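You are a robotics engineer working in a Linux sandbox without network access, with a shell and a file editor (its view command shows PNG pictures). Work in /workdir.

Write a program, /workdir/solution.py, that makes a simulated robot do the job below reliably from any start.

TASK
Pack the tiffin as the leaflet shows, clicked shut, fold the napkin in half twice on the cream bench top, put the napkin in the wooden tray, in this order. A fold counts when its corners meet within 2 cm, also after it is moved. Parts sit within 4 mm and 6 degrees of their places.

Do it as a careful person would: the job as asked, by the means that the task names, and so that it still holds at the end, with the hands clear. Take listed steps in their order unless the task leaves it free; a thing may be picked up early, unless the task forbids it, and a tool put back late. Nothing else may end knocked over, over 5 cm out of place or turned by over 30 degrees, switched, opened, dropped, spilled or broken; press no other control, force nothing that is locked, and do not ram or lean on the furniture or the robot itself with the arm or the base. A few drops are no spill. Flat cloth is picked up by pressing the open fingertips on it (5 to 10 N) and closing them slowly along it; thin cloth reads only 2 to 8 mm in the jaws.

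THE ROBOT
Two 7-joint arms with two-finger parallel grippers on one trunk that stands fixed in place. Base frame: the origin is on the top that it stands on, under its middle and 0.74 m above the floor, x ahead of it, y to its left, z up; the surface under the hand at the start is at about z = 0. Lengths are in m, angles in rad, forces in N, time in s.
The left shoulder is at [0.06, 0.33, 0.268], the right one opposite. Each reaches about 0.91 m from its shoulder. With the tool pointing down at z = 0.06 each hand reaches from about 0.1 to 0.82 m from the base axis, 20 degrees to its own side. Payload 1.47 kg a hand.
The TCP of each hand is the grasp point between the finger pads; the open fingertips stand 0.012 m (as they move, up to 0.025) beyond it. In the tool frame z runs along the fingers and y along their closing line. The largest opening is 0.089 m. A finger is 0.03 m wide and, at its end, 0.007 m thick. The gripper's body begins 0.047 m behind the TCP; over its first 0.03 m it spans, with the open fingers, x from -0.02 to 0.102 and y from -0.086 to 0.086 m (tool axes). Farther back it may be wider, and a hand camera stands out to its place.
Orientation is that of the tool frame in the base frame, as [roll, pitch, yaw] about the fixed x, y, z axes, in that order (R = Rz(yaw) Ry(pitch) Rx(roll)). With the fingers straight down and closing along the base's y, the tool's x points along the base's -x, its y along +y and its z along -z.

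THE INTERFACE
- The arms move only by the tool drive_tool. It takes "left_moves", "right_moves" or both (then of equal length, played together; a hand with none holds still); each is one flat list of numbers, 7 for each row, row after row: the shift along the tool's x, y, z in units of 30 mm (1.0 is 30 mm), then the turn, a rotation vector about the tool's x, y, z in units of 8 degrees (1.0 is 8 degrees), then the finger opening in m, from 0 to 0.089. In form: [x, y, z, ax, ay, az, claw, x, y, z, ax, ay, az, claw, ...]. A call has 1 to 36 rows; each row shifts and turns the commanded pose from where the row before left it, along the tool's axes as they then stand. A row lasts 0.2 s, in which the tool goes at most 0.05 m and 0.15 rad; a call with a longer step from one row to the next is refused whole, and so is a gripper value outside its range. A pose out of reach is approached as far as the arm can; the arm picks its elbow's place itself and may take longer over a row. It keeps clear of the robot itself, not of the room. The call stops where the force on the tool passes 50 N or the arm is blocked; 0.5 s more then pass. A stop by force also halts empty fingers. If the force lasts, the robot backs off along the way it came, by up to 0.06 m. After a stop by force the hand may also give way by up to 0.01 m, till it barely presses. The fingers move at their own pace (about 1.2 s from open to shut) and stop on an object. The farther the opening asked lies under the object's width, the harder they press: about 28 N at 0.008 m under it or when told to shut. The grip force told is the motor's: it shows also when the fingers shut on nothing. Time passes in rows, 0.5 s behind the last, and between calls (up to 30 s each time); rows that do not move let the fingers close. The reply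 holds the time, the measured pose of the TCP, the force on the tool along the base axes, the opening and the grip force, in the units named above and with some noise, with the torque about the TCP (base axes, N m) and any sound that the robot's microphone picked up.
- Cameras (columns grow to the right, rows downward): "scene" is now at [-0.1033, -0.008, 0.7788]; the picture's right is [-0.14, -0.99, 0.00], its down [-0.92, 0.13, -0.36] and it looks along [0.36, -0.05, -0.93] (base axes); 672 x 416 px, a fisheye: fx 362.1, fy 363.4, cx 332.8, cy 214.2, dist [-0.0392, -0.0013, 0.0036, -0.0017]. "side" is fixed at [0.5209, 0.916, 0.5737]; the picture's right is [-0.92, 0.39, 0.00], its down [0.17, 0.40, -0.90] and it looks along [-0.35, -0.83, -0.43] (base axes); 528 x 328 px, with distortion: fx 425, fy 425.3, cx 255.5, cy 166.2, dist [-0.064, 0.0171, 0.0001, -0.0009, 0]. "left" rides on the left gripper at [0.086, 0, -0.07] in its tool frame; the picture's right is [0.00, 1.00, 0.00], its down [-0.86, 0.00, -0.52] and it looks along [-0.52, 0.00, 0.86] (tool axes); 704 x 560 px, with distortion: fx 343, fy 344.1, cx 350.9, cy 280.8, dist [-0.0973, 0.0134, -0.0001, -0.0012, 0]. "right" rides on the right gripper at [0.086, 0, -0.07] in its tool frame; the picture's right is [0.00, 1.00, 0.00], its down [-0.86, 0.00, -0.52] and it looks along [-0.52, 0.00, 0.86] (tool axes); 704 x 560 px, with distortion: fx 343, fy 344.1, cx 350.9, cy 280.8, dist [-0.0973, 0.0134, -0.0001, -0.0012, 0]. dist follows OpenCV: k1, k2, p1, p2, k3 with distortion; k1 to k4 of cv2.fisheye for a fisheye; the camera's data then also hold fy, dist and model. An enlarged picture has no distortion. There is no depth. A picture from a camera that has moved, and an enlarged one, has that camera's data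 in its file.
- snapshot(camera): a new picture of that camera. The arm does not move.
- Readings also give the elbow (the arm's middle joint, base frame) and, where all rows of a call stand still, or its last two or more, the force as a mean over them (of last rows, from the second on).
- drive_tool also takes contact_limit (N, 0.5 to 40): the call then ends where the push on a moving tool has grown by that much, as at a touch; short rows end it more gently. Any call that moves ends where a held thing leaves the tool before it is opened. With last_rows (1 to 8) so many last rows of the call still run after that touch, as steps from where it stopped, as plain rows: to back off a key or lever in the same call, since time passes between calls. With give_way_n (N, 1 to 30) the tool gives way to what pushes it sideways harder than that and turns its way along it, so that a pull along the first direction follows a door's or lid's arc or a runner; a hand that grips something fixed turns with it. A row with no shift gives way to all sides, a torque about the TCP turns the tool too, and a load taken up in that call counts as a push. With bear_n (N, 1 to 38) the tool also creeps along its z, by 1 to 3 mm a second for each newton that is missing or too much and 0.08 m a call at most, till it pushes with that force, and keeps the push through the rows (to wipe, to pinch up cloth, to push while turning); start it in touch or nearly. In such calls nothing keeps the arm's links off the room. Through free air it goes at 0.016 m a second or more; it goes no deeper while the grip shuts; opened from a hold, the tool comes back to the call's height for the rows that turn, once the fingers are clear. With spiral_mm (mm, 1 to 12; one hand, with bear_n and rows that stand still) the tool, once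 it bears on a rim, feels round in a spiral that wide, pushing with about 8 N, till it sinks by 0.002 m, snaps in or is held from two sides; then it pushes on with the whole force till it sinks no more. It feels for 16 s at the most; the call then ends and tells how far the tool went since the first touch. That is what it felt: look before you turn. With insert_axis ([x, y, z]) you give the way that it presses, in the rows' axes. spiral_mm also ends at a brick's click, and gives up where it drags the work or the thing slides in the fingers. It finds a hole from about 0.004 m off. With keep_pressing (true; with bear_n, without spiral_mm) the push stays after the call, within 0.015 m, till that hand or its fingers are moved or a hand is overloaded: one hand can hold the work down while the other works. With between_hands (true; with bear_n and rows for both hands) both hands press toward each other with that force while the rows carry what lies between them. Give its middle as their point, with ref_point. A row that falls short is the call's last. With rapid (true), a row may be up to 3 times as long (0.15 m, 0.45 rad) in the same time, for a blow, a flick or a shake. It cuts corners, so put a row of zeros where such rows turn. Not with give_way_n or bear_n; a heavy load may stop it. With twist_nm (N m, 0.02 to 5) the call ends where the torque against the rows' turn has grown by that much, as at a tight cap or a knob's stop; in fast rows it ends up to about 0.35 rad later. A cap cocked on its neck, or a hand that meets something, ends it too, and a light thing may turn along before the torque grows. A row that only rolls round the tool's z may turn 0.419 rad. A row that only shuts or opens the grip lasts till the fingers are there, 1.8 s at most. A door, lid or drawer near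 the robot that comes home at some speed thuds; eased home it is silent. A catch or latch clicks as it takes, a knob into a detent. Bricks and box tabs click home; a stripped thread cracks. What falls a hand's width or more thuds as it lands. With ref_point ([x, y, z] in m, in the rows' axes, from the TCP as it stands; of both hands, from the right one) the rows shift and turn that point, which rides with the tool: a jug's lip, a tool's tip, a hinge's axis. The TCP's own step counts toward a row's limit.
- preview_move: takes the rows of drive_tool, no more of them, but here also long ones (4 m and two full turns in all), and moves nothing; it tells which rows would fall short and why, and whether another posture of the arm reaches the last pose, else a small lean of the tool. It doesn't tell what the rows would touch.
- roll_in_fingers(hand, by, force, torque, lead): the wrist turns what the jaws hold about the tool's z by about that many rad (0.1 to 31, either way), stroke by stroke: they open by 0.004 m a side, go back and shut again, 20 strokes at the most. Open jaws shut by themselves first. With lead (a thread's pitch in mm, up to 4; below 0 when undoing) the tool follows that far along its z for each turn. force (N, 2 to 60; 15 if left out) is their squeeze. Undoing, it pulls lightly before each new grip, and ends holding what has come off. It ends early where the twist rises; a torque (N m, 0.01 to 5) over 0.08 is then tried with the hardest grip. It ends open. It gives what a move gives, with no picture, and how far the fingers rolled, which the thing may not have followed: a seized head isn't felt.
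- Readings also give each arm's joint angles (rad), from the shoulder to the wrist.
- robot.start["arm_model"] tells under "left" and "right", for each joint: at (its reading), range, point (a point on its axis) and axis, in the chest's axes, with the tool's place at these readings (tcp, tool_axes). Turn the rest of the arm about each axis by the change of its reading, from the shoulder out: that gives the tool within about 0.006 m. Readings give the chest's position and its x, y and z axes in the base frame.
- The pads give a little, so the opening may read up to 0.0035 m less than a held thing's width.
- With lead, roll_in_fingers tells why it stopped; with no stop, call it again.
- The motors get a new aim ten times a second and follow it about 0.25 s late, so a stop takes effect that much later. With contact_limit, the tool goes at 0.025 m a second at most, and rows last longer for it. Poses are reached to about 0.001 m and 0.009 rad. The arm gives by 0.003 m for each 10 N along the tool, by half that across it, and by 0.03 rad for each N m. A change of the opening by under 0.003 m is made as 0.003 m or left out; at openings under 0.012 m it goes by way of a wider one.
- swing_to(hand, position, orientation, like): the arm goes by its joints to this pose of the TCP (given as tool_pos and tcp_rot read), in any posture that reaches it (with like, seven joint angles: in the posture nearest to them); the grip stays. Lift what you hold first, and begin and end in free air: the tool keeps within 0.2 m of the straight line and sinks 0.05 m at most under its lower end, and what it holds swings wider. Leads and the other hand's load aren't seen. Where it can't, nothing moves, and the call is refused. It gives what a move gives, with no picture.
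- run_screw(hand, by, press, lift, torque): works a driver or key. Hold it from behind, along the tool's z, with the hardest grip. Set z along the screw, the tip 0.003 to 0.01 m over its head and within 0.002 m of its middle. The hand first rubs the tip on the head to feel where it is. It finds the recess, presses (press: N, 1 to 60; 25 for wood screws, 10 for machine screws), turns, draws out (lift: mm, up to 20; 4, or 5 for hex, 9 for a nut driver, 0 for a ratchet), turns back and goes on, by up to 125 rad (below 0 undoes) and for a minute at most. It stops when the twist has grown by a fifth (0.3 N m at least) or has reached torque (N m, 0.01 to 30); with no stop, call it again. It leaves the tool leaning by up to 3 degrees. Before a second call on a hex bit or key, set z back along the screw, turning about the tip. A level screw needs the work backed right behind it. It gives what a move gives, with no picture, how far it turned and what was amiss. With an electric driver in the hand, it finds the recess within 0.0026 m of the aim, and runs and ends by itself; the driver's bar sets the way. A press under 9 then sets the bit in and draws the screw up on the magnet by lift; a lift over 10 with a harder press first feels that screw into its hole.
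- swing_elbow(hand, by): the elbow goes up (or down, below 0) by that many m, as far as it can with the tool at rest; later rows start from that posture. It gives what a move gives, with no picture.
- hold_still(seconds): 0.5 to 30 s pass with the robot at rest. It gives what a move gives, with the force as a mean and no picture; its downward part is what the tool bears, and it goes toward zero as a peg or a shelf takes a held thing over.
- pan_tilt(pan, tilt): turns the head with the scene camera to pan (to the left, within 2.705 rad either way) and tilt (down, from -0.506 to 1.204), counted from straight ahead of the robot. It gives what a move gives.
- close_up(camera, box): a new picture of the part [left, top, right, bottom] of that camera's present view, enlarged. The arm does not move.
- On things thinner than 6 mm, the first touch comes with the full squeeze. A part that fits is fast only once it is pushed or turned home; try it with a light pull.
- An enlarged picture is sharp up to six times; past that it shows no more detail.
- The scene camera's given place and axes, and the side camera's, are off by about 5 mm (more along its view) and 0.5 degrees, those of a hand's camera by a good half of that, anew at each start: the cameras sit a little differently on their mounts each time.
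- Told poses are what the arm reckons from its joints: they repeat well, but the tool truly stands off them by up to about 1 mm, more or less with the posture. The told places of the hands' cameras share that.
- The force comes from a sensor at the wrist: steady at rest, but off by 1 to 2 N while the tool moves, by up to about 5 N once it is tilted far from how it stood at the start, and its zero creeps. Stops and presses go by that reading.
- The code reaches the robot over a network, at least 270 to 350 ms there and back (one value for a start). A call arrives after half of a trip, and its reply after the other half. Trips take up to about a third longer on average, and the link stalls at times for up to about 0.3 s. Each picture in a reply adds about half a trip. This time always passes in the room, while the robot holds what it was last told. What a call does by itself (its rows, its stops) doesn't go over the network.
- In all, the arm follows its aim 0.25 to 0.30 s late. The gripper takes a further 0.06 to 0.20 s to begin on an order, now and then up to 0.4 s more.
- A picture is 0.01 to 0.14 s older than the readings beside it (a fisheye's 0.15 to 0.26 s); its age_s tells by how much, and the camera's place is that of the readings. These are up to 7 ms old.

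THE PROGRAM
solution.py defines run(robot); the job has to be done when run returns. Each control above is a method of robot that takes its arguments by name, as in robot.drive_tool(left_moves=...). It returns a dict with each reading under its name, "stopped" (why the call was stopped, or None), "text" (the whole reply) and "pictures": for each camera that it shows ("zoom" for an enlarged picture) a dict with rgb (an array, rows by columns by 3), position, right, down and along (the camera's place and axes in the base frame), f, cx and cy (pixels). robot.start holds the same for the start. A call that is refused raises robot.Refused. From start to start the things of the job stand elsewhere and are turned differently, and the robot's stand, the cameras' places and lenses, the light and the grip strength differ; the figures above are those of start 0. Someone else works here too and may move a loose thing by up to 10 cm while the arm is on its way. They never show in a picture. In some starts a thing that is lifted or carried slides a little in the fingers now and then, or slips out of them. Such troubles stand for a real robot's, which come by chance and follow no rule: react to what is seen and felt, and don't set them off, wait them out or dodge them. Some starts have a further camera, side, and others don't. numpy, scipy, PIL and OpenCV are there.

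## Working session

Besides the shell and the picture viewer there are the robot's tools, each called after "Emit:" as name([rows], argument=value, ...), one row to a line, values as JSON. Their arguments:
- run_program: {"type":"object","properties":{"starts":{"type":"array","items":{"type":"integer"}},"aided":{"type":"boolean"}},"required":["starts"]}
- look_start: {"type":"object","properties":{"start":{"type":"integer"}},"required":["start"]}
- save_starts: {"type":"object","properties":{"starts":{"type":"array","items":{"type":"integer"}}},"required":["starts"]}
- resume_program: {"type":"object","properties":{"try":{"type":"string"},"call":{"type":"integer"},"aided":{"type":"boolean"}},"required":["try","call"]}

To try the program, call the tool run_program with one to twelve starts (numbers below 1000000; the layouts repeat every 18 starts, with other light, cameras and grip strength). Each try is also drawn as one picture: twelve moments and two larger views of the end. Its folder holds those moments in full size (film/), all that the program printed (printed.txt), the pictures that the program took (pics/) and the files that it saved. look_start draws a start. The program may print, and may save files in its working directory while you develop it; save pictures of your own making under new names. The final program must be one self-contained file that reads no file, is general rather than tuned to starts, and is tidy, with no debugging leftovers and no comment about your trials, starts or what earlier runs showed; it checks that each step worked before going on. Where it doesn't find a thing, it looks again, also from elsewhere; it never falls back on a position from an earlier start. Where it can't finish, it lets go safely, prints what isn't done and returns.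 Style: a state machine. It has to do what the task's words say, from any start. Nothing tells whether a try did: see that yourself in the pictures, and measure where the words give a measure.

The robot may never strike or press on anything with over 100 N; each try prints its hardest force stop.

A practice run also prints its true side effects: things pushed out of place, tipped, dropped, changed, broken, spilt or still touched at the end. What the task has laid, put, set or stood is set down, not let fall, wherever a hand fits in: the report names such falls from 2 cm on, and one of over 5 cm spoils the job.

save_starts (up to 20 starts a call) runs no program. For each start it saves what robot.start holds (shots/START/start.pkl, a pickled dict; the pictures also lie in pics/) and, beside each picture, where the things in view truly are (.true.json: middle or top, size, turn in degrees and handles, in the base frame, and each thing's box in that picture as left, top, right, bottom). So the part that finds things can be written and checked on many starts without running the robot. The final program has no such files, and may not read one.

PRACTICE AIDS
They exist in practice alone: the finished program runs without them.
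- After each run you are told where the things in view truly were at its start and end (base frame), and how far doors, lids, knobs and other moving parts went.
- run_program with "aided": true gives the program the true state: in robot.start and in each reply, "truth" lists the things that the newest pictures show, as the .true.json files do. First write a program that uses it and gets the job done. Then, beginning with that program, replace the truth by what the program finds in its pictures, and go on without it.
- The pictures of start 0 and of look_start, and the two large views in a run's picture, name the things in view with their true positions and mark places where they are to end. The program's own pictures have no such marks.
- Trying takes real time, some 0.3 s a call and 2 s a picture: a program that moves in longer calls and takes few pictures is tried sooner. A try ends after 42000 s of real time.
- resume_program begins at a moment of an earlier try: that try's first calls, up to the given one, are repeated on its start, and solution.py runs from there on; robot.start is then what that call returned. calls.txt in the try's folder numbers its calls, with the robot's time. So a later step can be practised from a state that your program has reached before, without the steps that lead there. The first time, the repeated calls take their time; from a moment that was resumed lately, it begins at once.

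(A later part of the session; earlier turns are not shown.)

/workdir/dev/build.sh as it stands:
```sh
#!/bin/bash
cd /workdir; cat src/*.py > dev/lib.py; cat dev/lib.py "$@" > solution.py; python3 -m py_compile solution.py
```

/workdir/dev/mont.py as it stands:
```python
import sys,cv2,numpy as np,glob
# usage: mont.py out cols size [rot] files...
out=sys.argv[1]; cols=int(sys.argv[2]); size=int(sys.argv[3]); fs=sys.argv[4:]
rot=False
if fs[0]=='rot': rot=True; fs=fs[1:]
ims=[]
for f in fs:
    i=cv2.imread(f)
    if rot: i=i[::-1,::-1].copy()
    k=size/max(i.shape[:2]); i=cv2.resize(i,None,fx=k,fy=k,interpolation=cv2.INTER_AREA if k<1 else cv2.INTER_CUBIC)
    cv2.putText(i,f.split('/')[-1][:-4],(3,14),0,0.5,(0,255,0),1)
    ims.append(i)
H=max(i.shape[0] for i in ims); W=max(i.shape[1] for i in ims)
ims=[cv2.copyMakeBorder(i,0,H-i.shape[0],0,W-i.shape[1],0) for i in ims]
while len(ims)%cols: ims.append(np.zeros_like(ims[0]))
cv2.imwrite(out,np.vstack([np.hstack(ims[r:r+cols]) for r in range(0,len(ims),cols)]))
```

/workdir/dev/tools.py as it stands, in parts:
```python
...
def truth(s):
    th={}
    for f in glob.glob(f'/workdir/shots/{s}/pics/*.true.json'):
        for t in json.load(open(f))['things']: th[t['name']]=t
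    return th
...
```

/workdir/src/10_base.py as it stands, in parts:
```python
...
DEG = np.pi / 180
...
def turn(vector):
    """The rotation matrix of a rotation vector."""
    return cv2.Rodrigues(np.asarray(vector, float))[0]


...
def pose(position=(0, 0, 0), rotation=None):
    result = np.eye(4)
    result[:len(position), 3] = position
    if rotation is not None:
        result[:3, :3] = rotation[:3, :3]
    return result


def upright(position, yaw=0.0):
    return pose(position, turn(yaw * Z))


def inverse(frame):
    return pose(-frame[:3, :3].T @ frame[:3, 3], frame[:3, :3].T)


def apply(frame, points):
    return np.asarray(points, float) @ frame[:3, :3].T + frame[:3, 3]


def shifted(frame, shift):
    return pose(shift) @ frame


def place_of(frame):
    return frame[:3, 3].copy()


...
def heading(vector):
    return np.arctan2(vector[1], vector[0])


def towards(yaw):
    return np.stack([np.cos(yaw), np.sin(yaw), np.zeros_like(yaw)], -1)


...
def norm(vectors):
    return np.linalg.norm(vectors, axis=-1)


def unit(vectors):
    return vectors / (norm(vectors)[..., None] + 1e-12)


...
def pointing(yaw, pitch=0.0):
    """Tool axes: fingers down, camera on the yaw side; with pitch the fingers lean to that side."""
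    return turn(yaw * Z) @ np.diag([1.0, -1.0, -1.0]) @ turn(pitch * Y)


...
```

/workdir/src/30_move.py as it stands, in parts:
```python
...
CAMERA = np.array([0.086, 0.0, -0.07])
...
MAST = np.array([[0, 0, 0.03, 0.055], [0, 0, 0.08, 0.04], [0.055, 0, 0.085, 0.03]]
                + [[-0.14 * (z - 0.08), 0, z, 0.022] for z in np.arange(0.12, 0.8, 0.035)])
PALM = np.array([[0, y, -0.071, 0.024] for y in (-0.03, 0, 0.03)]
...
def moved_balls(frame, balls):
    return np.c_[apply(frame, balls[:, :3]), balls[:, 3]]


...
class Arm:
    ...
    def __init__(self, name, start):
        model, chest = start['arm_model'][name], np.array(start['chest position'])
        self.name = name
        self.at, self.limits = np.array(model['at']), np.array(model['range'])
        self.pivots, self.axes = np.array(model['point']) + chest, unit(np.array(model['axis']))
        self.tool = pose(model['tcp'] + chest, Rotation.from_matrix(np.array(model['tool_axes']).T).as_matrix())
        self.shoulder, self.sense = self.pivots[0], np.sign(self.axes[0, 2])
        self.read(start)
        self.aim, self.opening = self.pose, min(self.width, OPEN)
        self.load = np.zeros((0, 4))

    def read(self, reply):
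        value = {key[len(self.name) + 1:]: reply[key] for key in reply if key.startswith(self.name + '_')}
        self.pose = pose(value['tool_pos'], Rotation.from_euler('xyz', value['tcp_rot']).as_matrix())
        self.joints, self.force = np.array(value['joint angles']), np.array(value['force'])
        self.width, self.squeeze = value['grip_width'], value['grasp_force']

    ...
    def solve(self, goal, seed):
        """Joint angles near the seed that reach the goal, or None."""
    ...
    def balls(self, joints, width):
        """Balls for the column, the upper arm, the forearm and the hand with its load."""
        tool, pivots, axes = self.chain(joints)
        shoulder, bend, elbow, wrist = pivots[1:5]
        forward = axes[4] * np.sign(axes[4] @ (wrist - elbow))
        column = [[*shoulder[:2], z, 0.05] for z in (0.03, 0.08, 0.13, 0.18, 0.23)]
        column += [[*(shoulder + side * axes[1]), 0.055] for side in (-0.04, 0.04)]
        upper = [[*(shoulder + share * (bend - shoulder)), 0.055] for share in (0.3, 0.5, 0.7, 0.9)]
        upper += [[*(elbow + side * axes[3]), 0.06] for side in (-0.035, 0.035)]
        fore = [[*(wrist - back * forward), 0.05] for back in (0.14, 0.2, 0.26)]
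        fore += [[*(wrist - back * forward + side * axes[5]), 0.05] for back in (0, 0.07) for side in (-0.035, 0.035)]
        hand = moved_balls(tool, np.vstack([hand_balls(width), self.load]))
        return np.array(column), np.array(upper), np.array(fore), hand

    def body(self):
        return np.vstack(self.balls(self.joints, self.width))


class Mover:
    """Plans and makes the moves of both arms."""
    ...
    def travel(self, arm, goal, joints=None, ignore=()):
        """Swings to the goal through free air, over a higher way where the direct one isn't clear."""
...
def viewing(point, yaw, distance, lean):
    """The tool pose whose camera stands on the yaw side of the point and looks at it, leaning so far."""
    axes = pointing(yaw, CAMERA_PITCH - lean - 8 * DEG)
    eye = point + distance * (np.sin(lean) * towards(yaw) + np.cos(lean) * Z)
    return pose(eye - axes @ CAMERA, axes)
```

View /workdir/v/a.png

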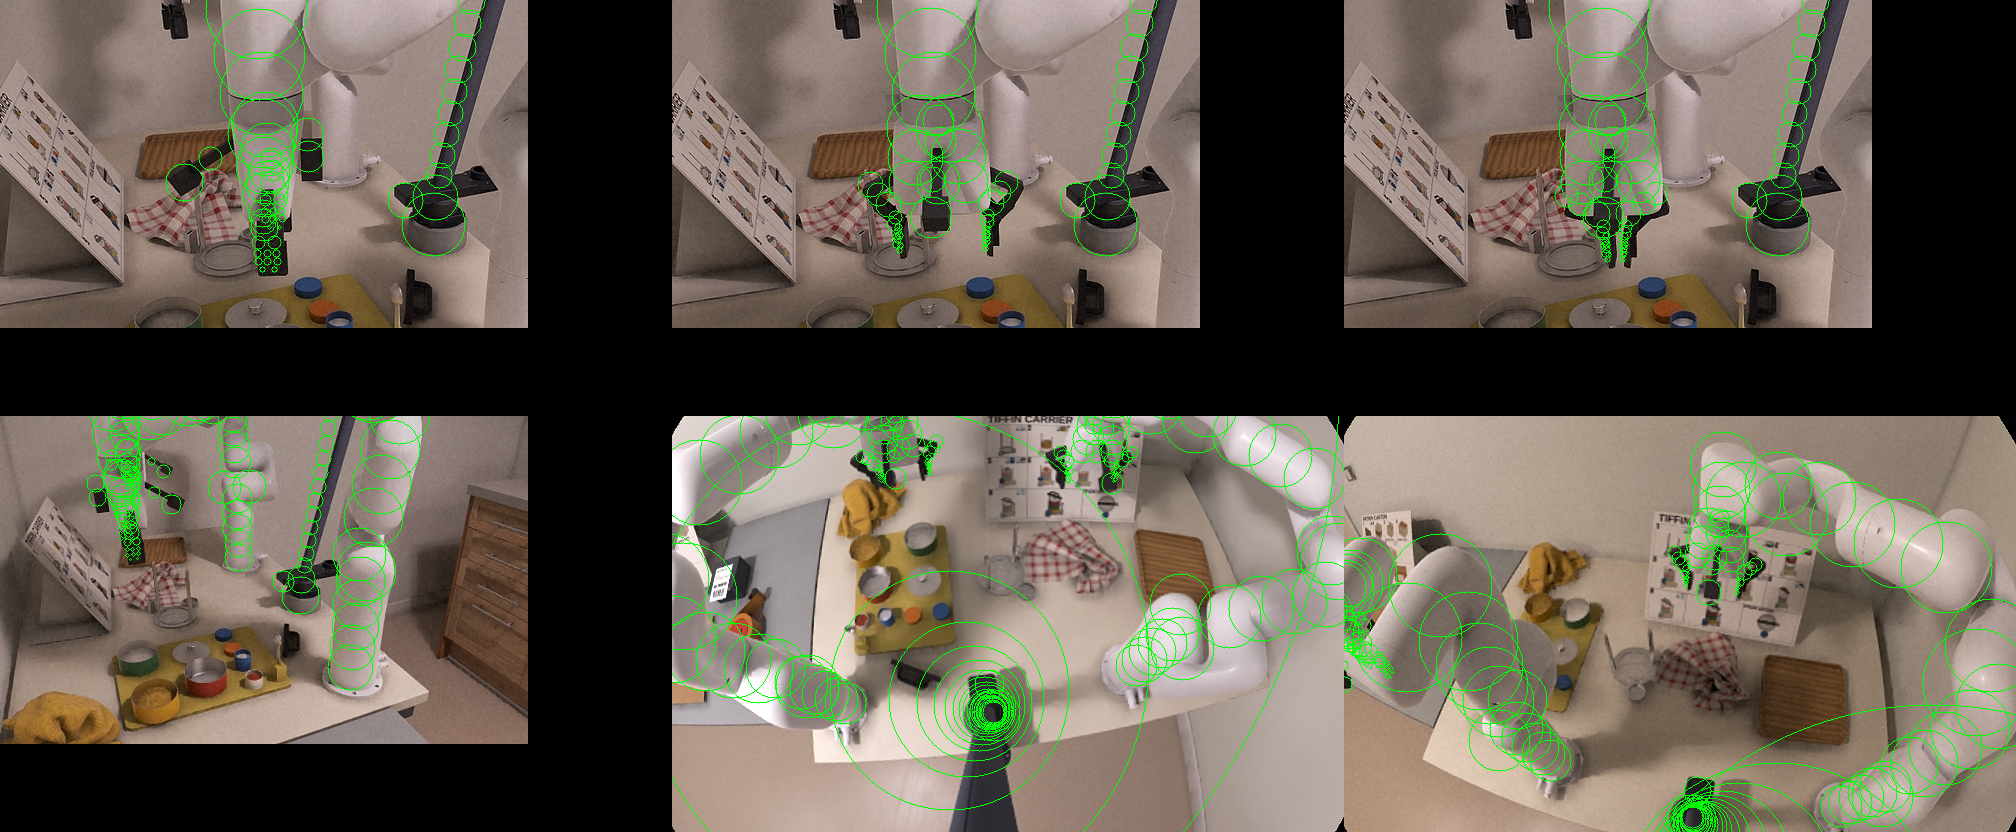

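```bash
cd /workdir && python3 - <<'EOF'
import re
s=open('src/30_move.py').read()
s=s.replace("[[-0.14 * (z - 0.08), 0, z, 0.022] for z in np.arange(0.12, 0.8, 0.035)]","[[-0.22 * (z - 0.08), 0, z, 0.025] for z in np.arange(0.12, 0.7, 0.04)]")
s=s.replace("""        column += [[*(shoulder + side * axes[1]), 0.055] for side in (-0.04, 0.04)]
        upper = [[*(shoulder + share * (bend - shoulder)), 0.055] for share in (0.3, 0.5, 0.7, 0.9)]
""","""        inward = self.sense * axes[1]
        column += [[*(shoulder + side * inward), 0.052] for side in (0, 0.05, 0.095)]
        upper = [[*(shoulder + share * (bend - shoulder) + side * inward), 0.052]
                 for share, side in ((0.2, 0.095), (0.4, 0.07), (0.5, 0), (0.7, 0), (0.9, 0))]
""")
open('src/30_move.py','w').write(s)
EOF
cat > src/20_see.py <<'EOF'

# ------------------------------------------------------------------ seeing

class View:
    """A picture, its camera, and the parts of the robot that may be in the way."""

    def __init__(self, picture, carrier, mount, cover, load):
        self.picture, self.rgb = picture, np.asarray(picture['rgb'], np.uint8)
        axes = np.array([picture[key] for key in ('right', 'down', 'along')]).T
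        self.carrier, self.told = carrier, inverse(carrier) @ pose(picture['position'], axes)
        self.remount(mount)
        self.cover, self.load = cover[norm(cover[:, :3] - self.eye) > cover[:, 3] + 0.012], load
        self.tones = cv2.GaussianBlur(np.log(self.rgb.astype(np.float32) + 20), (0, 0), 0.9)
        self.grain = 0.003 + 3 * np.median(norm(self.tones[1:, :] - self.tones[:-1, :]))
        self.edges = edge_field(self.tones, self.grain)

    def remount(self, mount):
        """Shifts and turns the camera on its carrier."""
        self.camera = self.carrier @ pose(self.told[:3, 3] + mount[:3], turn(mount[3:]) @ self.told[:3, :3])
        self.eye = place_of(self.camera)

    def project(self, points):
        lens, local = self.picture, (points - self.eye) @ self.camera[:3, :3]
        x, y, depth = local[..., 0], local[..., 1], np.maximum(local[..., 2], 1e-3)
        if lens.get('model') == 'fisheye':
            away = np.hypot(x, y) + 1e-12
            angle = np.arctan2(away, depth)
            gain = angle * np.polyval([*lens['dist'][::-1], 1], angle ** 2) / away
            x, y = x * gain, y * gain
        else:
            k1, k2, p1, p2, k3 = lens.get('dist', np.zeros(5))
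            x, y = np.clip(x / depth, -9, 9), np.clip(y / depth, -9, 9)
            square = x * x + y * y
            gain = np.polyval([k3, k2, k1, 1], np.minimum(square, 3))
            x, y = (x * gain + 2 * p1 * x * y + p2 * (square + 2 * x * x),
                    y * gain + 2 * p2 * x * y + p1 * (square + 2 * y * y))
        return np.stack([lens['cx'] + lens['f'] * x, lens['cy'] + lens.get('fy', lens['f']) * y], -1)

    def scale(self, point):
        """Pixels for a metre at this point."""
        return self.picture['f'] / max((point - self.eye) @ self.camera[:3, 2], 0.03)

    def inside(self, pixels):
        return ((pixels > 3) & (pixels < np.array(self.rgb.shape[1::-1]) - 4)).all(-1)

    def sees(self, points, held=False):
        balls = self.cover if held else np.vstack([self.cover, self.load])
        rays, centres = points - self.eye, balls[:, :3] - self.eye
        lengths = norm(rays)[:, None]
        along = rays @ centres.T / lengths
        nearest = np.clip(along, 0, lengths)
        apart = norm(centres) ** 2 - 2 * nearest * along + nearest ** 2
        return (apart > (balls[:, 3] + 0.002) ** 2).all(1) & self.inside(self.project(points))

    def colours(self, points):
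        return sample(self.rgb, self.project(points)).astype(float)

    def flattened(self, grid):
        """The picture redrawn on a grid of points, and where it really shows them."""
        coarse = grid[::4, ::4]
        seen = self.sees(coarse.reshape(-1, 3)).reshape(coarse.shape[:2]).astype(np.uint8)
        seen = cv2.resize(cv2.erode(seen, None), grid.shape[1::-1], interpolation=cv2.INTER_NEAREST)
        return self.colours(grid).astype(np.float32), seen > 0


def sample(image, pixels):
    flat = np.asarray(pixels, np.float32).reshape(-1, 2)
    padded = np.resize(flat, (len(flat) // 1024 + 1, 1024, 2))
    values = cv2.remap(image, padded, None, cv2.INTER_LINEAR, borderMode=cv2.BORDER_REPLICATE)
    return values.reshape(-1, *image.shape[2:])[:len(flat)].reshape(*pixels.shape[:-1], *image.shape[2:])


def edge_field(tones, grain):
    """Cosine and sine of twice each pixel's edge direction, fading where the edge is within the grain."""
    dx, dy = (cv2.Sobel(tones, cv2.CV_32F, *order) / 8 for order in ((1, 0), (0, 1)))
    xx, yy, xy = (dx * dx).sum(2), (dy * dy).sum(2), (dx * dy).sum(2)
    return np.dstack([xx - yy, 2 * xy]) / (xx + yy + np.float32(grain) ** 2)[..., None]


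def level_grid(low, high, height, pitch):
    x, y = np.meshgrid(np.arange(low[0], high[0], pitch), np.arange(low[1], high[1], pitch))
    return np.dstack([x, y, np.full_like(x, height)])


def peaks(scores, count, apart):
    """Row and column of the highest local maxima."""
    scores = scores.astype(np.float32)
    rows, columns = np.nonzero(scores == cv2.dilate(scores, np.ones((2 * apart + 1,) * 2, np.uint8)))
    return [(rows[i], columns[i]) for i in np.argsort(-scores[rows, columns])[:count]]


def find_circles(view, low, high, height, radii, count):
    """Likely middles of level, concentric circles."""
    pitch = 0.00125
    grid = level_grid(low, high, height, pitch)
    image, seen = view.flattened(grid)
    field = edge_field(cv2.GaussianBlur(np.log(image + 20), (0, 0), 1.0), view.grain) * seen[..., None]
    reach = int(max(radii) / pitch) + 3
    y, x = np.mgrid[-reach:reach + 1, -reach:reach + 1] * pitch
    band = sum(np.exp(-0.5 * ((np.hypot(x, y) - radius) / pitch) ** 2) for radius in radii)
    twice = 2 * np.arctan2(y, x)
    scores = sum(cv2.filter2D(field[..., i], -1, band * wave(twice) / band.sum(), borderType=cv2.BORDER_CONSTANT)
                 for i, wave in enumerate((np.cos, np.sin)))
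    return [grid[peak] for peak in peaks(scores, count, 6)]


def find_pattern(values, grid, pattern, reach, yaws, count=1):
    """Poses on the grid at which the values look most like pattern(x, y), with their scores."""
    pitch = grid[0, 1, 0] - grid[0, 0, 0]
    y, x = np.mgrid[-int(reach / pitch):int(reach / pitch) + 1, -int(reach / pitch):int(reach / pitch) + 1] * pitch
    scores = []
    for yaw in yaws:
        kernel = pattern(x * np.cos(yaw) + y * np.sin(yaw), y * np.cos(yaw) - x * np.sin(yaw)).astype(np.float32)
        kernel /= np.where(kernel > 0, kernel[kernel > 0].sum(), 1e-9 - kernel[kernel < 0].sum())
        scores.append(cv2.filter2D(values.astype(np.float32), -1, kernel, borderType=cv2.BORDER_CONSTANT))
    best, which = np.max(scores, 0), np.argmax(scores, 0)
    return [(best[peak], upright(grid[peak], yaws[which[peak]])) for peak in peaks(best, count, 5)]


# Outlines are rows of a point, the line's direction there and a weight. A shape
# is a function that gives the outline as seen from an eye, in the thing's own frame.

def lines(points, directions, weights=1.0):
    points = np.asarray(points, float)
    return np.c_[points, unit(np.broadcast_to(directions, points.shape)), np.broadcast_to(weights, len(points))]


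def circle(radius, centre, weight=1.0):
    count = int(np.clip(radius / 0.0007, 10, 64))
    outward = towards(np.arange(count) * 2 * np.pi / count)
    return lines(centre + radius * outward, np.cross(Z, outward), weight)


def polygon(corners, count, weight=1.0):
    corners, shares = np.array(corners, float), (np.arange(count)[:, None] + 0.5) / count
    return np.vstack([lines(a + shares * (b - a), b - a, weight) for a, b in zip(corners, np.roll(corners, -1, 0))])


def rectangle(centre, half_x, half_y, count, weight=1.0):
    return polygon(centre + np.array([[1, 1, 0], [-1, 1, 0], [-1, -1, 0], [1, -1, 0]]) * [half_x, half_y, 0],
                   count, weight)


def rod(eye, path, radius):
    along = unit(np.gradient(path, axis=0))
    aside = unit(np.cross(along, eye - path))
    return np.vstack([lines(path + side * radius * aside, along) for side in (1, -1)])


def block(eye, centre, half):
    """The outer contour of a box."""
    faces, found = eye - centre, []
    for a, one, two in product(range(3), (1, -1), (1, -1)):
        b, c = (a + 1) % 3, (a + 2) % 3
        count = max(3, int(half[a] / 0.003))
        points = np.zeros((count, 3))
        points[:, a], points[:, b], points[:, c] = (np.arange(count) + 0.5) / count * 2 - 1, one, two
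        if (one * faces[b] > half[b]) != (two * faces[c] > half[c]):
            found.append(lines(centre + points * half, np.eye(3)[a]))
    return np.vstack(found)


def can(eye, radius, foot, height, near_top=1.0):
    """An upright cylinder: its top edge, the near half of its bottom edge, and its flanks."""
    top, bottom = circle(radius, foot + height * Z), circle(radius, foot, 0.6)
    near = ((top[:, :2] - foot[:2]) * (eye[:2] - top[:, :2])).sum(1) > 0
    top[near, 6] = near_top
    away = norm(eye[:2] - foot[:2])
    spread = np.arccos(min(1.0, radius / (away + 1e-9)))
    heights = np.arange(0.004, height - 0.002, 0.005)[:, None] * Z
    flanks = [lines(foot + radius * towards(heading(eye - foot) + side * spread) + heights, Z,
                    np.clip(away / radius - 1.3, 0, 1)) for side in (1, -1)]
    return np.vstack([top, bottom[near], *flanks])


def unscreened(eye, outline, radius, foot, height):
    """The outline without what an upright cylinder hides."""
    start, ray = outline[:, :3] - foot, eye - outline[:, :3]
    limit = (height - start[:, 2]) / np.where(ray[:, 2] > 1e-6, ray[:, 2], 1e-6)
    share = np.clip(-(start[:, :2] * ray[:, :2]).sum(1) / (norm(ray[:, :2]) ** 2 + 1e-12), 0, np.maximum(limit, 0))
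    return outline[(limit < 0) | (norm(start[:, :2] + share[:, None] * ray[:, :2]) > radius)]


@dataclass
class Sighting:
    """A shape at a pose; spread tells how far each of its shifts and turns may be off."""
    shape: object
    pose: np.ndarray
    spread: tuple = (0.005, 0.005, 0.0005, 0.002, 0.002, 0.05)
    held: bool = False

    def outline(self, view):
        """Points in the base frame, the picture's directions across the lines there, and weights."""
        own = self.shape(apply(inverse(self.pose), view.eye))
        points, along = apply(self.pose, own[:, :3]), own[:, 3:6] @ self.pose[:3, :3].T
        keep = view.sees(points, self.held) & (own[:, 6] > 0)
        points, along = points[keep], along[keep]
        across = unit(view.project(points + 1e-4 * along) - view.project(points))[:, ::-1] * [1, -1]
        return points, across, own[keep, 6], own[:, 6].sum()

    def scores(self, views, shifts, slack=0.0):
        """How well the outline lies on edges of the pictures, up to 1, for each shift."""
        total, count = np.zeros(len(shifts)), 1e-9
        for view in views:
            points, across, weights, whole = self.outline(view)
            if len(points):
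                blur = slack * view.scale(points.mean(0))
                edges = cv2.GaussianBlur(view.edges, (0, 0), blur) if blur > 0.5 else view.edges
                twice = np.c_[across[:, 0] ** 2 - across[:, 1] ** 2, 2 * across[:, 0] * across[:, 1]]
                total += (sample(edges, view.project(points + shifts[:, None])) * twice).sum(2) @ weights
                count += weights.sum()
        return total / max(count, 0.3 * whole)

    def score(self, views):
        return self.scores(views, np.zeros((1, 3)))[0]

    def scan(self, views, reach, step=0.0012):
        """Shifts the sighting level, to where its outline fits best."""
        shifts = level_grid((-reach, -reach), (reach + 1e-6, reach + 1e-6), 0, step).reshape(-1, 3)
        scores = self.scores(views, shifts, step / 2)
        self.pose = shifted(self.pose, shifts[scores.argmax()])
        return scores.max()


def edges_near(view, pixels, across, reach):
    """For each pixel, how far across its line the likeliest edge lies, and how distinct that is."""
    step = max(0.5, reach / 10)
    offsets = np.arange(-reach - 2 * step, reach + 2.01 * step, step)
    profile = np.mean([sample(view.tones, (pixels + aside * across[:, ::-1] * [1, -1])[:, None]
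                              + offsets[:, None] * across[:, None]) for aside in (-2, 0, 2)], axis=0)
    slope = norm(profile[:, 2:] - profile[:, :-2]) / (2 * step)
    before, at, after = slope[:, :-2], slope[:, 1:-1], slope[:, 2:]
    merit = np.minimum(at, 6 * view.grain) * np.exp(-(offsets[2:-2] / reach) ** 2) * (at >= before) * (at > after)
    best = np.arange(len(pixels)), merit.argmax(1)
    fine = 0.5 * (before[best] - after[best]) / (before[best] - 2 * at[best] + after[best] - 1e-9)
    return (offsets[2:-2][best[1]] + step * np.clip(fine, -1, 1),
            np.clip(at[best] / view.grain - 0.4, 0, 1) * (merit[best] > 0))


def fit(views, sightings, reach=0.003, mount=None):
    """Moves the sightings onto the edges of the pictures. Given a mount, that is fitted too and returned."""
    spreads = np.concatenate([sighting.spread for sighting in sightings] + [[0.003] * 3 + [0.005] * 3])
    moved = np.zeros(len(spreads))
    for share in (1, 1, 0.6, 0.6, 0.35, 0.35, 0.2, 0.2, 0.2):
        normal, right = np.diag(spreads ** -2.0), -moved / spreads ** 2
        for view, (i, sighting) in product(views, enumerate(sightings)):
            points, across, weights, _ = sighting.outline(view)
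            if len(points) < 4:
                continue
            pixels, scale = view.project(points), view.scale(points.mean(0))
            window = max(2.0, share * reach * scale)
            misses, clarity = edges_near(view, pixels, across, window)
            weights = weights * clarity / (1 + (2.5 * misses / window) ** 2) / (0.5 + 0.0005 * scale) ** 2
            pull = np.array([((view.project(points + 1e-5 * axis) - pixels) * across).sum(1) / 1e-5
                             for axis in (X, Y, Z)]).T
            jacobian = np.zeros((len(points), len(spreads)))
            jacobian[:, 6 * i:6 * i + 6] = np.c_[pull, np.cross(points - sighting.pose[:3, 3], pull)]
            if mount is not None:
                axes = view.carrier[:3, :3]
                jacobian[:, -6:] = -np.c_[pull @ axes, np.cross(points - view.eye, pull) @ axes]
            normal += jacobian.T * weights @ jacobian
            right += jacobian.T @ (weights * misses)
        step = np.linalg.solve(normal, right)
        moved += step
        for sighting, change in zip(sightings, step.reshape(-1, 6)):
            sighting.pose = pose(sighting.pose[:3, 3] + change[:3], turn(change[3:]) @ sighting.pose[:3, :3])
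        if mount is not None:
            mount = mount + step[-6:]
            for view in views:
                view.remount(mount)
    return mount


LEAFLET_HALF, LEAFLET_TOP, LEAFLET_LEAN = 0.21, 0.266, 36 * DEG
EOF
cat > src/35_eyes.py <<'EOF'

class Eyes:
    """Takes pictures, and knows how each camera sits on its mount and tints what it sees."""

    def __init__(self, mover):
        self.mover = mover
        self.mounts = {name: np.zeros(6) for name in ('left', 'right', 'scene')}
        self.whites = {}
        self.plain = {name: self.view(name, mover.robot.start['pictures'][name]) for name in ('left', 'right')}

    def carrier(self, camera):
        return {'left': self.mover.left.pose, 'right': self.mover.right.pose, 'scene': np.eye(4)}[camera]

    def view(self, camera, picture):
        arms = self.mover.left, self.mover.right
        cover = [MAST[:3]] + [arm.body()[:-len(arm.load) or None] for arm in arms]
        load = np.vstack([moved_balls(arm.pose, arm.load) for arm in arms])
        view = View(picture, self.carrier(camera), self.mounts[camera], np.vstack(cover), load)
        view.white = self.whites.get(camera, np.ones(3))
        return view

    def look(self, camera):
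        self.plain[camera] = self.view(camera, self.mover.call('snapshot', camera=camera)['pictures'][camera])
        return self.plain[camera]

    def close_up(self, camera, point, radius):
        """An enlarged picture of the ball around this point."""
        plain = self.plain[camera]
        point = apply(plain.carrier @ inverse(self.carrier(camera)), point)
        size = np.array(plain.rgb.shape[1::-1])
        half = np.clip(radius * plain.scale(point), 45, size.min() / 2 - 1)
        middle = np.clip(plain.project(point), half, size - half)
        box = [int(value) for value in (*(middle - half), *(middle + half))]
        return self.view(camera, self.mover.call('close_up', camera=camera, box=box)['pictures']['zoom'])

EOF
cat > dev/e_survey.py <<'EOF'

import pickle
def run(robot):
    m = Mover(robot); e = Eyes(m); L, Rr = m.left, m.right
    data = []; truth = {}
    call = m.call
    def spy(control, **kw):
        r = call(control, **kw)
        for t in r.get('truth', []): truth.setdefault(t['name'], t)
        return r
    m.call = spy
    def keep(name, v): data.append((name, dict(v.picture), v.carrier, v.cover))
    m.room.tubes['all'] = [(0.33, y, -1, 0.3, 0.17) for y in (-0.2, 0.1, 0.4)]
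    m.room.right = -0.6
    def go(arm, T):
        try: m.travel(arm, T)
        except Setback as s: print('FAIL', s)
    go(Rr, pose([0.34, -0.3, 0.38], pointing(0, 15*DEG))); keep('right', e.look('right'))
    for eye, yaw in (((0.33, 0.52, 0.46), 70), ((0.38, 0.3, 0.46), 0), ((0.35, 0.05, 0.46), -75)):
        R = pointing(yaw*DEG, 18*DEG)
        go(L, pose(np.array(eye) - R@CAMERA, R)); keep('left', e.look('left'))
    go(L, pose([0.33, 0.48, 0.38], pointing(30*DEG, 15*DEG)))
    m.call('pan_tilt', pan=0.0, tilt=1.1); keep('scene', e.look('scene'))
    t = truth['tiffin carrier']; C = upright([*t['centre'][:2], 0], t['yaw']*DEG) @ pose([-0.011, 0.022, 0])
    keep('scene', e.close_up('scene', place_of(C), 0.2))
    for yaw in (-110, 30):
        go(L, viewing(place_of(C) + 0.04*Z, yaw*DEG, 0.31, 12*DEG)); keep('left', e.close_up('left', place_of(C) + 0.05*Z, 0.12))
    pickle.dump((data, truth), open('survey.pkl', 'wb'))
    print('done', m.call('hold_still', seconds=0.5)['time_s'])
EOF
dev/build.sh dev/e_survey.py
```

```text
(no output)
```

Emit:
run_program(starts=[1,2,5,12,17,24], aided=true)

```text
start 1: the program ran to its end; ended at 30 s after 17 calls; force stops 0; side effects: none; picture: runs/016_start1/film.png
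truly, at the start (base frame, m): tiffin carrier middle [0.271, 0.029, 0.077], turned -91.0 degrees; yellow tin middle [0.462, 0.327, 0.029], turned -92.0 degrees; green tin middle [0.457, 0.207, 0.029], turned -92.0 degrees; red tin middle [0.345, 0.332, 0.029], turned -92.0 degrees; pickle pot middle [0.257, 0.372, 0.022], turned -92.0 degrees; steel cover middle [0.336, 0.185, 0.022], turned 90.0 degrees; tiffin spoon middle [0.206, 0.372, 0.066], turned -92.0 degrees; salt pot middle [0.254, 0.308, 0.027], turned -92.0 degrees; pickle lid middle [0.251, 0.245, 0.016], turned 88.0 degrees; carrying handle middle [0.156, 0.197, 0.014], turned 128.0 degrees; salt lid middle [0.249, 0.177, 0.016], turned 88.0 degrees; napkin middle [0.356, -0.18, 0.014], its own corners [[0.338, -0.231, 0.001], [0.256, -0.178, 0.03], [0.315, -0.033, 0.001], [0.505, -0.216, 0.003]], 41% lying open; cream bench top top [0.332, -0.075, 0.0], turned 90.0 degrees; napkin tray top [0.317, -0.454, 0.005], turned -84.0 degrees; leaflet middle [0.603, -0.175, 0.133], turned -87.0 degrees; yellow chopping board middle [0.345, 0.272, 0.023], turned -92.0 degrees
truly, at the end (base frame, m): tiffin carrier middle [0.271, 0.029, 0.077], turned -91.0 degrees; yellow tin middle [0.462, 0.327, 0.029], turned -92.0 degrees; green tin middle [0.457, 0.207, 0.029], turned -92.0 degrees; red tin middle [0.345, 0.332, 0.029], turned -92.0 degrees; pickle pot middle [0.257, 0.372, 0.022], turned -92.0 degrees; steel cover middle [0.336, 0.185, 0.022], turned 90.0 degrees; tiffin spoon middle [0.206, 0.372, 0.066], turned -92.0 degrees; salt pot middle [0.254, 0.308, 0.027], turned -92.0 degrees; pickle lid middle [0.251, 0.245, 0.016], turned 88.0 degrees; carrying handle middle [0.156, 0.197, 0.014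], turned 128.0 degrees; salt lid middle [0.249, 0.177, 0.016], turned 88.0 degrees; napkin middle [0.356, -0.18, 0.014], its own corners [[0.338, -0.231, 0.001], [0.256, -0.178, 0.03], [0.315, -0.033, 0.001], [0.505, -0.216, 0.003]], 41% lying open; cream bench top top [0.332, -0.075, 0.0], turned 90.0 degrees; napkin tray top [0.317, -0.454, 0.005], turned -84.0 degrees; yellow chopping board middle [0.345, 0.272, 0.023], turned -92.0 degrees; wooden tray middle [0.317, -0.454, 0.011], turned -84.0 degrees
done 29.9

start 2: the program ran to its end; ended at 26 s after 17 calls; force stops 0; side effects: none; picture: runs/016_start2/film.png
truly, at the start (base frame, m): tiffin carrier middle [0.328, 0.181, 0.077], turned -31.0 degrees; yellow tin middle [0.467, 0.535, 0.029], turned -90.0 degrees; green tin middle [0.467, 0.415, 0.029], turned -90.0 degrees; red tin middle [0.35, 0.535, 0.029], turned -90.0 degrees; pickle pot middle [0.26, 0.572, 0.022], turned -90.0 degrees; steel cover middle [0.35, 0.415, 0.022], turned -90.0 degrees; tiffin spoon middle [0.209, 0.57, 0.066], turned -90.0 degrees; salt pot middle [0.26, 0.508, 0.027], turned -90.0 degrees; pickle lid middle [0.26, 0.445, 0.016], turned 90.0 degrees; carrying handle middle [0.17, 0.498, 0.015], turned 160.0 degrees; salt lid middle [0.26, 0.377, 0.016], turned 90.0 degrees; napkin middle [0.355, 0.018, 0.015], its own corners [[0.338, -0.031, 0.001], [0.257, 0.022, 0.03], [0.317, 0.166, 0.009], [0.483, -0.006, 0.001]], 41% lying open; cream bench top top [0.332, 0.125, 0.0], turned 90.0 degrees; napkin tray top [0.319, -0.227, 0.005], turned -88.0 degrees; leaflet middle [0.598, 0.008, 0.133], turned -87.0 degrees; red tape gun middle [0.241, 0.939, 0.029], turned 10.0 degrees
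truly, at the end (base frame, m): tiffin carrier middle [0.328, 0.181, 0.077], turned -31.0 degrees; yellow tin middle [0.467, 0.535, 0.029], turned -90.0 degrees; green tin middle [0.467, 0.415, 0.029], turned -90.0 degrees; red tin middle [0.35, 0.535, 0.029], turned -90.0 degrees; pickle pot middle [0.26, 0.572, 0.022], turned -90.0 degrees; steel cover middle [0.35, 0.415, 0.022], turned -90.0 degrees; tiffin spoon middle [0.209, 0.57, 0.066], turned -90.0 degrees; salt pot middle [0.26, 0.508, 0.027], turned -90.0 degrees; pickle lid middle [0.26, 0.445, 0.016], turned 90.0 degrees; carrying handle middle [0.17, 0.498, 0.015], turned 160.0 degrees; salt lid middle [0.26, 0.377, 0.016], turned 90.0 degrees; napkin middle [0.355, 0.018, 0.015], its own corners [[0.338, -0.031, 0.001], [0.257, 0.022, 0.03], [0.317, 0.166, 0.009], [0.483, -0.006, 0.001]], 41% lying open; cream bench top top [0.332, 0.125, 0.0], turned 90.0 degrees; napkin tray top [0.319, -0.227, 0.005], turned -88.0 degrees; leaflet middle [0.598, 0.008, 0.133], turned -87.0 degrees; yellow chopping board middle [0.352, 0.475, 0.023], turned -90.0 degrees
done 26.3

start 5: the program ran to its end; ended at 28 s after 17 calls; force stops 0; side effects: none; picture: runs/016_start5/film.png
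truly, at the start (base frame, m): tiffin carrier middle [0.271, 0.188, 0.077], turned -104.0 degrees; yellow tin middle [0.459, 0.515, 0.029], turned -94.0 degrees; green tin middle [0.451, 0.395, 0.029], turned -94.0 degrees; red tin middle [0.343, 0.523, 0.029], turned -94.0 degrees; pickle pot middle [0.255, 0.566, 0.022], turned -94.0 degrees; steel cover middle [0.334, 0.403, 0.022], turned -94.0 degrees; tiffin spoon middle [0.204, 0.568, 0.066], turned -94.0 degrees; salt pot middle [0.251, 0.502, 0.027], turned -94.0 degrees; pickle lid middle [0.246, 0.44, 0.016], turned 86.0 degrees; carrying handle middle [0.153, 0.507, 0.014], turned 143.0 degrees; salt lid middle [0.242, 0.372, 0.016], turned 86.0 degrees; napkin middle [0.356, 0.021, 0.014], its own corners [[0.338, -0.031, 0.001], [0.256, 0.022, 0.03], [0.314, 0.165, 0.01], [0.506, -0.016, 0.003]], 42% lying open; cream bench top top [0.332, 0.125, 0.0], turned 90.0 degrees; napkin tray top [0.326, -0.224, 0.005], turned -88.0 degrees; leaflet middle [0.615, 0.078, 0.133], turned -91.0 degrees; red tape gun middle [0.241, 0.939, 0.029], turned 10.0 degrees
truly, at the end (base frame, m): tiffin carrier middle [0.271, 0.188, 0.077], turned -104.0 degrees; yellow tin middle [0.459, 0.515, 0.029], turned -94.0 degrees; green tin middle [0.451, 0.395, 0.029], turned -94.0 degrees; red tin middle [0.343, 0.523, 0.029], turned -94.0 degrees; pickle pot middle [0.255, 0.566, 0.022], turned -94.0 degrees; steel cover middle [0.334, 0.403, 0.022], turned -94.0 degrees; tiffin spoon middle [0.204, 0.568, 0.066], turned -94.0 degrees; salt pot middle [0.251, 0.502, 0.027], turned -94.0 degrees; pickle lid middle [0.246, 0.44, 0.016], turned 86.0 degrees; carrying handle middle [0.153, 0.507, 0.014], turned 143.0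 degrees; salt lid middle [0.242, 0.372, 0.016], turned 86.0 degrees; napkin middle [0.356, 0.021, 0.014], its own corners [[0.338, -0.031, 0.001], [0.256, 0.022, 0.03], [0.314, 0.165, 0.01], [0.506, -0.016, 0.003]], 42% lying open; cream bench top top [0.332, 0.125, 0.0], turned 90.0 degrees; napkin tray top [0.326, -0.224, 0.005], turned -88.0 degrees; yellow chopping board middle [0.34, 0.463, 0.023], turned -94.0 degrees; leaflet middle [0.615, 0.078, 0.133], turned -91.0 degrees
done 27.4

start 12: the program ran to its end; ended at 29 s after 17 calls; force stops 0; side effects: none; picture: runs/016_start12/film.png
truly, at the start (base frame, m): tiffin carrier middle [0.382, 0.0, 0.077], turned 0.0 degrees; yellow tin middle [0.467, 0.335, 0.029], turned -90.0 degrees; green tin middle [0.467, 0.215, 0.029], turned -90.0 degrees; red tin middle [0.35, 0.335, 0.029], turned -90.0 degrees; pickle pot middle [0.266, 0.383, 0.022], turned 99.0 degrees; steel cover middle [0.35, 0.215, 0.022], turned -90.0 degrees; tiffin spoon middle [0.209, 0.37, 0.066], turned -90.0 degrees; salt pot middle [0.24, 0.308, 0.027], turned -13.0 degrees; pickle lid middle [0.26, 0.245, 0.016], turned 90.0 degrees; carrying handle middle [0.142, 0.204, 0.011], turned -7.0 degrees; salt lid middle [0.26, 0.177, 0.016], turned 90.0 degrees; napkin middle [0.356, -0.179, 0.014], its own corners [[0.338, -0.231, 0.001], [0.256, -0.178, 0.03], [0.315, -0.035, 0.001], [0.507, -0.215, 0.002]], 41% lying open; cream bench top top [0.332, -0.075, 0.0], turned 90.0 degrees; napkin tray top [0.326, -0.447, 0.005], turned -89.0 degrees; leaflet middle [0.593, -0.118, 0.133], turned -84.0 degrees; yellow chopping board middle [0.352, 0.275, 0.023], turned -90.0 degrees
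truly, at the end (base frame, m): tiffin carrier middle [0.382, 0.0, 0.077], turned 0.0 degrees; yellow tin middle [0.467, 0.335, 0.029], turned -90.0 degrees; green tin middle [0.467, 0.215, 0.029], turned -90.0 degrees; red tin middle [0.35, 0.335, 0.029], turned -90.0 degrees; pickle pot middle [0.266, 0.383, 0.022], turned 99.0 degrees; steel cover middle [0.35, 0.215, 0.022], turned -90.0 degrees; tiffin spoon middle [0.209, 0.37, 0.066], turned -90.0 degrees; salt pot middle [0.24, 0.308, 0.027], turned -13.0 degrees; pickle lid middle [0.26, 0.245, 0.016], turned 90.0 degrees; carrying handle middle [0.142, 0.204, 0.011], turned -7.0 degrees; salt lid middle [0.26, 0.177, 0.016], turned 90.0 degrees; napkin middle [0.356, -0.179, 0.014], its own corners [[0.338, -0.231, 0.001], [0.256, -0.178, 0.03], [0.315, -0.035, 0.001], [0.507, -0.215, 0.002]], 41% lying open; cream bench top top [0.332, -0.075, 0.0], turned 90.0 degrees; napkin tray top [0.326, -0.447, 0.005], turned -89.0 degrees; leaflet middle [0.593, -0.118, 0.133], turned -84.0 degrees; yellow chopping board middle [0.352, 0.275, 0.023], turned -90.0 degrees
done 29.0

start 17: the program ran to its end; ended at 28 s after 17 calls; force stops 0; side effects: none; picture: runs/016_start17/film.png
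truly, at the start (base frame, m): tiffin carrier middle [0.309, 0.25, 0.077], turned -102.0 degrees; yellow tin middle [0.417, 0.585, 0.029], turned -90.0 degrees; green tin middle [0.417, 0.465, 0.029], turned -90.0 degrees; red tin middle [0.307, 0.613, 0.029], turned 103.0 degrees; pickle pot middle [0.21, 0.622, 0.022], turned -90.0 degrees; steel cover middle [0.307, 0.505, 0.022], turned -91.0 degrees; tiffin spoon middle [0.159, 0.62, 0.066], turned -90.0 degrees; salt pot middle [0.206, 0.509, 0.027], turned -4.0 degrees; pickle lid middle [0.295, 0.403, 0.016], turned 152.0 degrees; carrying handle middle [0.098, 0.454, 0.012], turned -44.0 degrees; salt lid middle [0.21, 0.427, 0.016], turned 90.0 degrees; napkin middle [0.306, 0.07, 0.015], its own corners [[0.288, 0.019, 0.001], [0.206, 0.072, 0.03], [0.262, 0.203, 0.031], [0.458, 0.036, 0.003]], 39% lying open; cream bench top top [0.282, 0.175, 0.0], turned 90.0 degrees; napkin tray top [0.264, -0.183, 0.005], turned -85.0 degrees; leaflet middle [0.555, 0.062, 0.133], turned -91.0 degrees; wooden tray middle [0.264, -0.183, 0.011], turned -85.0 degrees
truly, at the end (base frame, m): tiffin carrier middle [0.309, 0.25, 0.077], turned -102.0 degrees; yellow tin middle [0.417, 0.585, 0.029], turned -90.0 degrees; green tin middle [0.417, 0.465, 0.029], turned -90.0 degrees; red tin middle [0.307, 0.613, 0.029], turned 103.0 degrees; pickle pot middle [0.21, 0.622, 0.022], turned -90.0 degrees; steel cover middle [0.307, 0.505, 0.022], turned -91.0 degrees; tiffin spoon middle [0.159, 0.62, 0.066], turned -90.0 degrees; salt pot middle [0.206, 0.509, 0.027], turned -4.0 degrees; pickle lid middle [0.295, 0.403, 0.016], turned 152.0 degrees; carrying handle middle [0.098, 0.454, 0.012], turned -44.0 degrees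; salt lid middle [0.21, 0.427, 0.016], turned 90.0 degrees; napkin middle [0.306, 0.07, 0.015], its own corners [[0.288, 0.019, 0.001], [0.206, 0.072, 0.03], [0.262, 0.203, 0.031], [0.458, 0.036, 0.003]], 39% lying open; cream bench top top [0.282, 0.175, 0.0], turned 90.0 degrees; napkin tray top [0.264, -0.183, 0.005], turned -85.0 degrees; leaflet middle [0.555, 0.062, 0.133], turned -91.0 degrees; yellow chopping board middle [0.302, 0.525, 0.023], turned -90.0 degrees
done 27.5

start 24: the program ran to its end; ended at 32 s after 19 calls; force stops 0; side effects: none; picture: runs/016_start24/film.png
truly, at the start (base frame, m): tiffin carrier middle [0.325, -0.078, 0.077], turned 115.0 degrees; yellow tin middle [0.459, 0.233, 0.029], turned -90.0 degrees; green tin middle [0.458, 0.113, 0.029], turned -90.0 degrees; red tin middle [0.342, 0.266, 0.029], turned 176.0 degrees; pickle pot middle [0.252, 0.271, 0.022], turned -90.0 degrees; steel cover middle [0.341, 0.114, 0.022], turned -90.0 degrees; tiffin spoon middle [0.201, 0.27, 0.066], turned -90.0 degrees; salt pot middle [0.224, 0.213, 0.027], turned 171.0 degrees; pickle lid middle [0.252, 0.144, 0.016], turned 90.0 degrees; carrying handle middle [0.146, 0.168, 0.007], turned 102.0 degrees; salt lid middle [0.251, 0.076, 0.016], turned 90.0 degrees; napkin middle [0.355, -0.281, 0.014], its own corners [[0.338, -0.331, 0.001], [0.257, -0.277, 0.03], [0.315, -0.147, 0.022], [0.478, -0.305, 0.001]], 39% lying open; cream bench top top [0.332, -0.175, 0.0], turned 90.0 degrees; napkin tray top [0.26, -0.611, 0.005], turned -93.0 degrees; leaflet middle [0.577, -0.263, 0.133], turned -92.0 degrees; yellow chopping board middle [0.344, 0.174, 0.023], turned -90.0 degrees
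truly, at the end (base frame, m): tiffin carrier middle [0.325, -0.078, 0.077], turned 115.0 degrees; yellow tin middle [0.459, 0.233, 0.029], turned -90.0 degrees; green tin middle [0.458, 0.113, 0.029], turned -90.0 degrees; red tin middle [0.342, 0.266, 0.029], turned 176.0 degrees; pickle pot middle [0.252, 0.271, 0.022], turned -90.0 degrees; steel cover middle [0.341, 0.114, 0.022], turned -90.0 degrees; tiffin spoon middle [0.201, 0.27, 0.066], turned -90.0 degrees; salt pot middle [0.224, 0.213, 0.027], turned 171.0 degrees; pickle lid middle [0.252, 0.144, 0.016], turned 90.0 degrees; carrying handle middle [0.146, 0.168, 0.007], turned 102.0 degrees; salt lid middle [0.251, 0.076, 0.016], turned 90.0 degrees; napkin middle [0.355, -0.281, 0.014], its own corners [[0.338, -0.331, 0.001], [0.257, -0.277, 0.03], [0.315, -0.147, 0.022], [0.478, -0.305, 0.001]], 39% lying open; cream bench top top [0.332, -0.175, 0.0], turned 90.0 degrees; napkin tray top [0.26, -0.611, 0.005], turned -93.0 degrees; leaflet middle [0.577, -0.263, 0.133], turned -92.0 degrees; yellow chopping board middle [0.344, 0.174, 0.023], turned -90.0 degrees
done 32.3
```

```bash
cd /workdir; tail -n 3 runs/01[6-9]*/printed.txt runs/02*/printed.txt | cut -c1-200; ls -l --time-style=full-iso runs/01[6-9]*/survey.pkl runs/02*/survey.pkl
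```

```text
==> runs/016_start1/printed.txt <==
done 29.9

==> runs/016_start12/printed.txt <==
done 29.0

==> runs/016_start17/printed.txt <==
done 27.5

==> runs/016_start2/printed.txt <==
done 26.3

==> runs/016_start24/printed.txt <==
done 32.3

==> runs/016_start5/printed.txt <==
done 27.4
-rw-r--r-- 1 agent agent 9343042 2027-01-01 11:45:25.588625477 +0000 runs/016_start1/survey.pkl
-rw-r--r-- 1 agent agent 9342624 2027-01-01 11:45:23.376625396 +0000 runs/016_start12/survey.pkl
-rw-r--r-- 1 agent agent 9342643 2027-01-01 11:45:25.675014539 +0000 runs/016_start17/survey.pkl
-rw-r--r-- 1 agent agent 9342836 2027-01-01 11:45:23.820625412 +0000 runs/016_start2/survey.pkl
-rw-r--r-- 1 agent agent 9343098 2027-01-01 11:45:27.081295935 +0000 runs/016_start24/survey.pkl
-rw-r--r-- 1 agent agent 9342836 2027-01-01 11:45:20.729722203 +0000 runs/016_start5/survey.pkltail: cannot open 'runs/02*/printed.txt' for reading: No such file or directory
ls: cannot access 'runs/02*/survey.pkl': No such file or directory
```

```bash
cd /workdir
python3 dev/mont.py v/a.png 5 380 $(for s in 2 12 17; do ls runs/016_start$s/pics/*.png | grep -v 000_ | sed -n '1,5p'; done)
```

```text
(no output)
```

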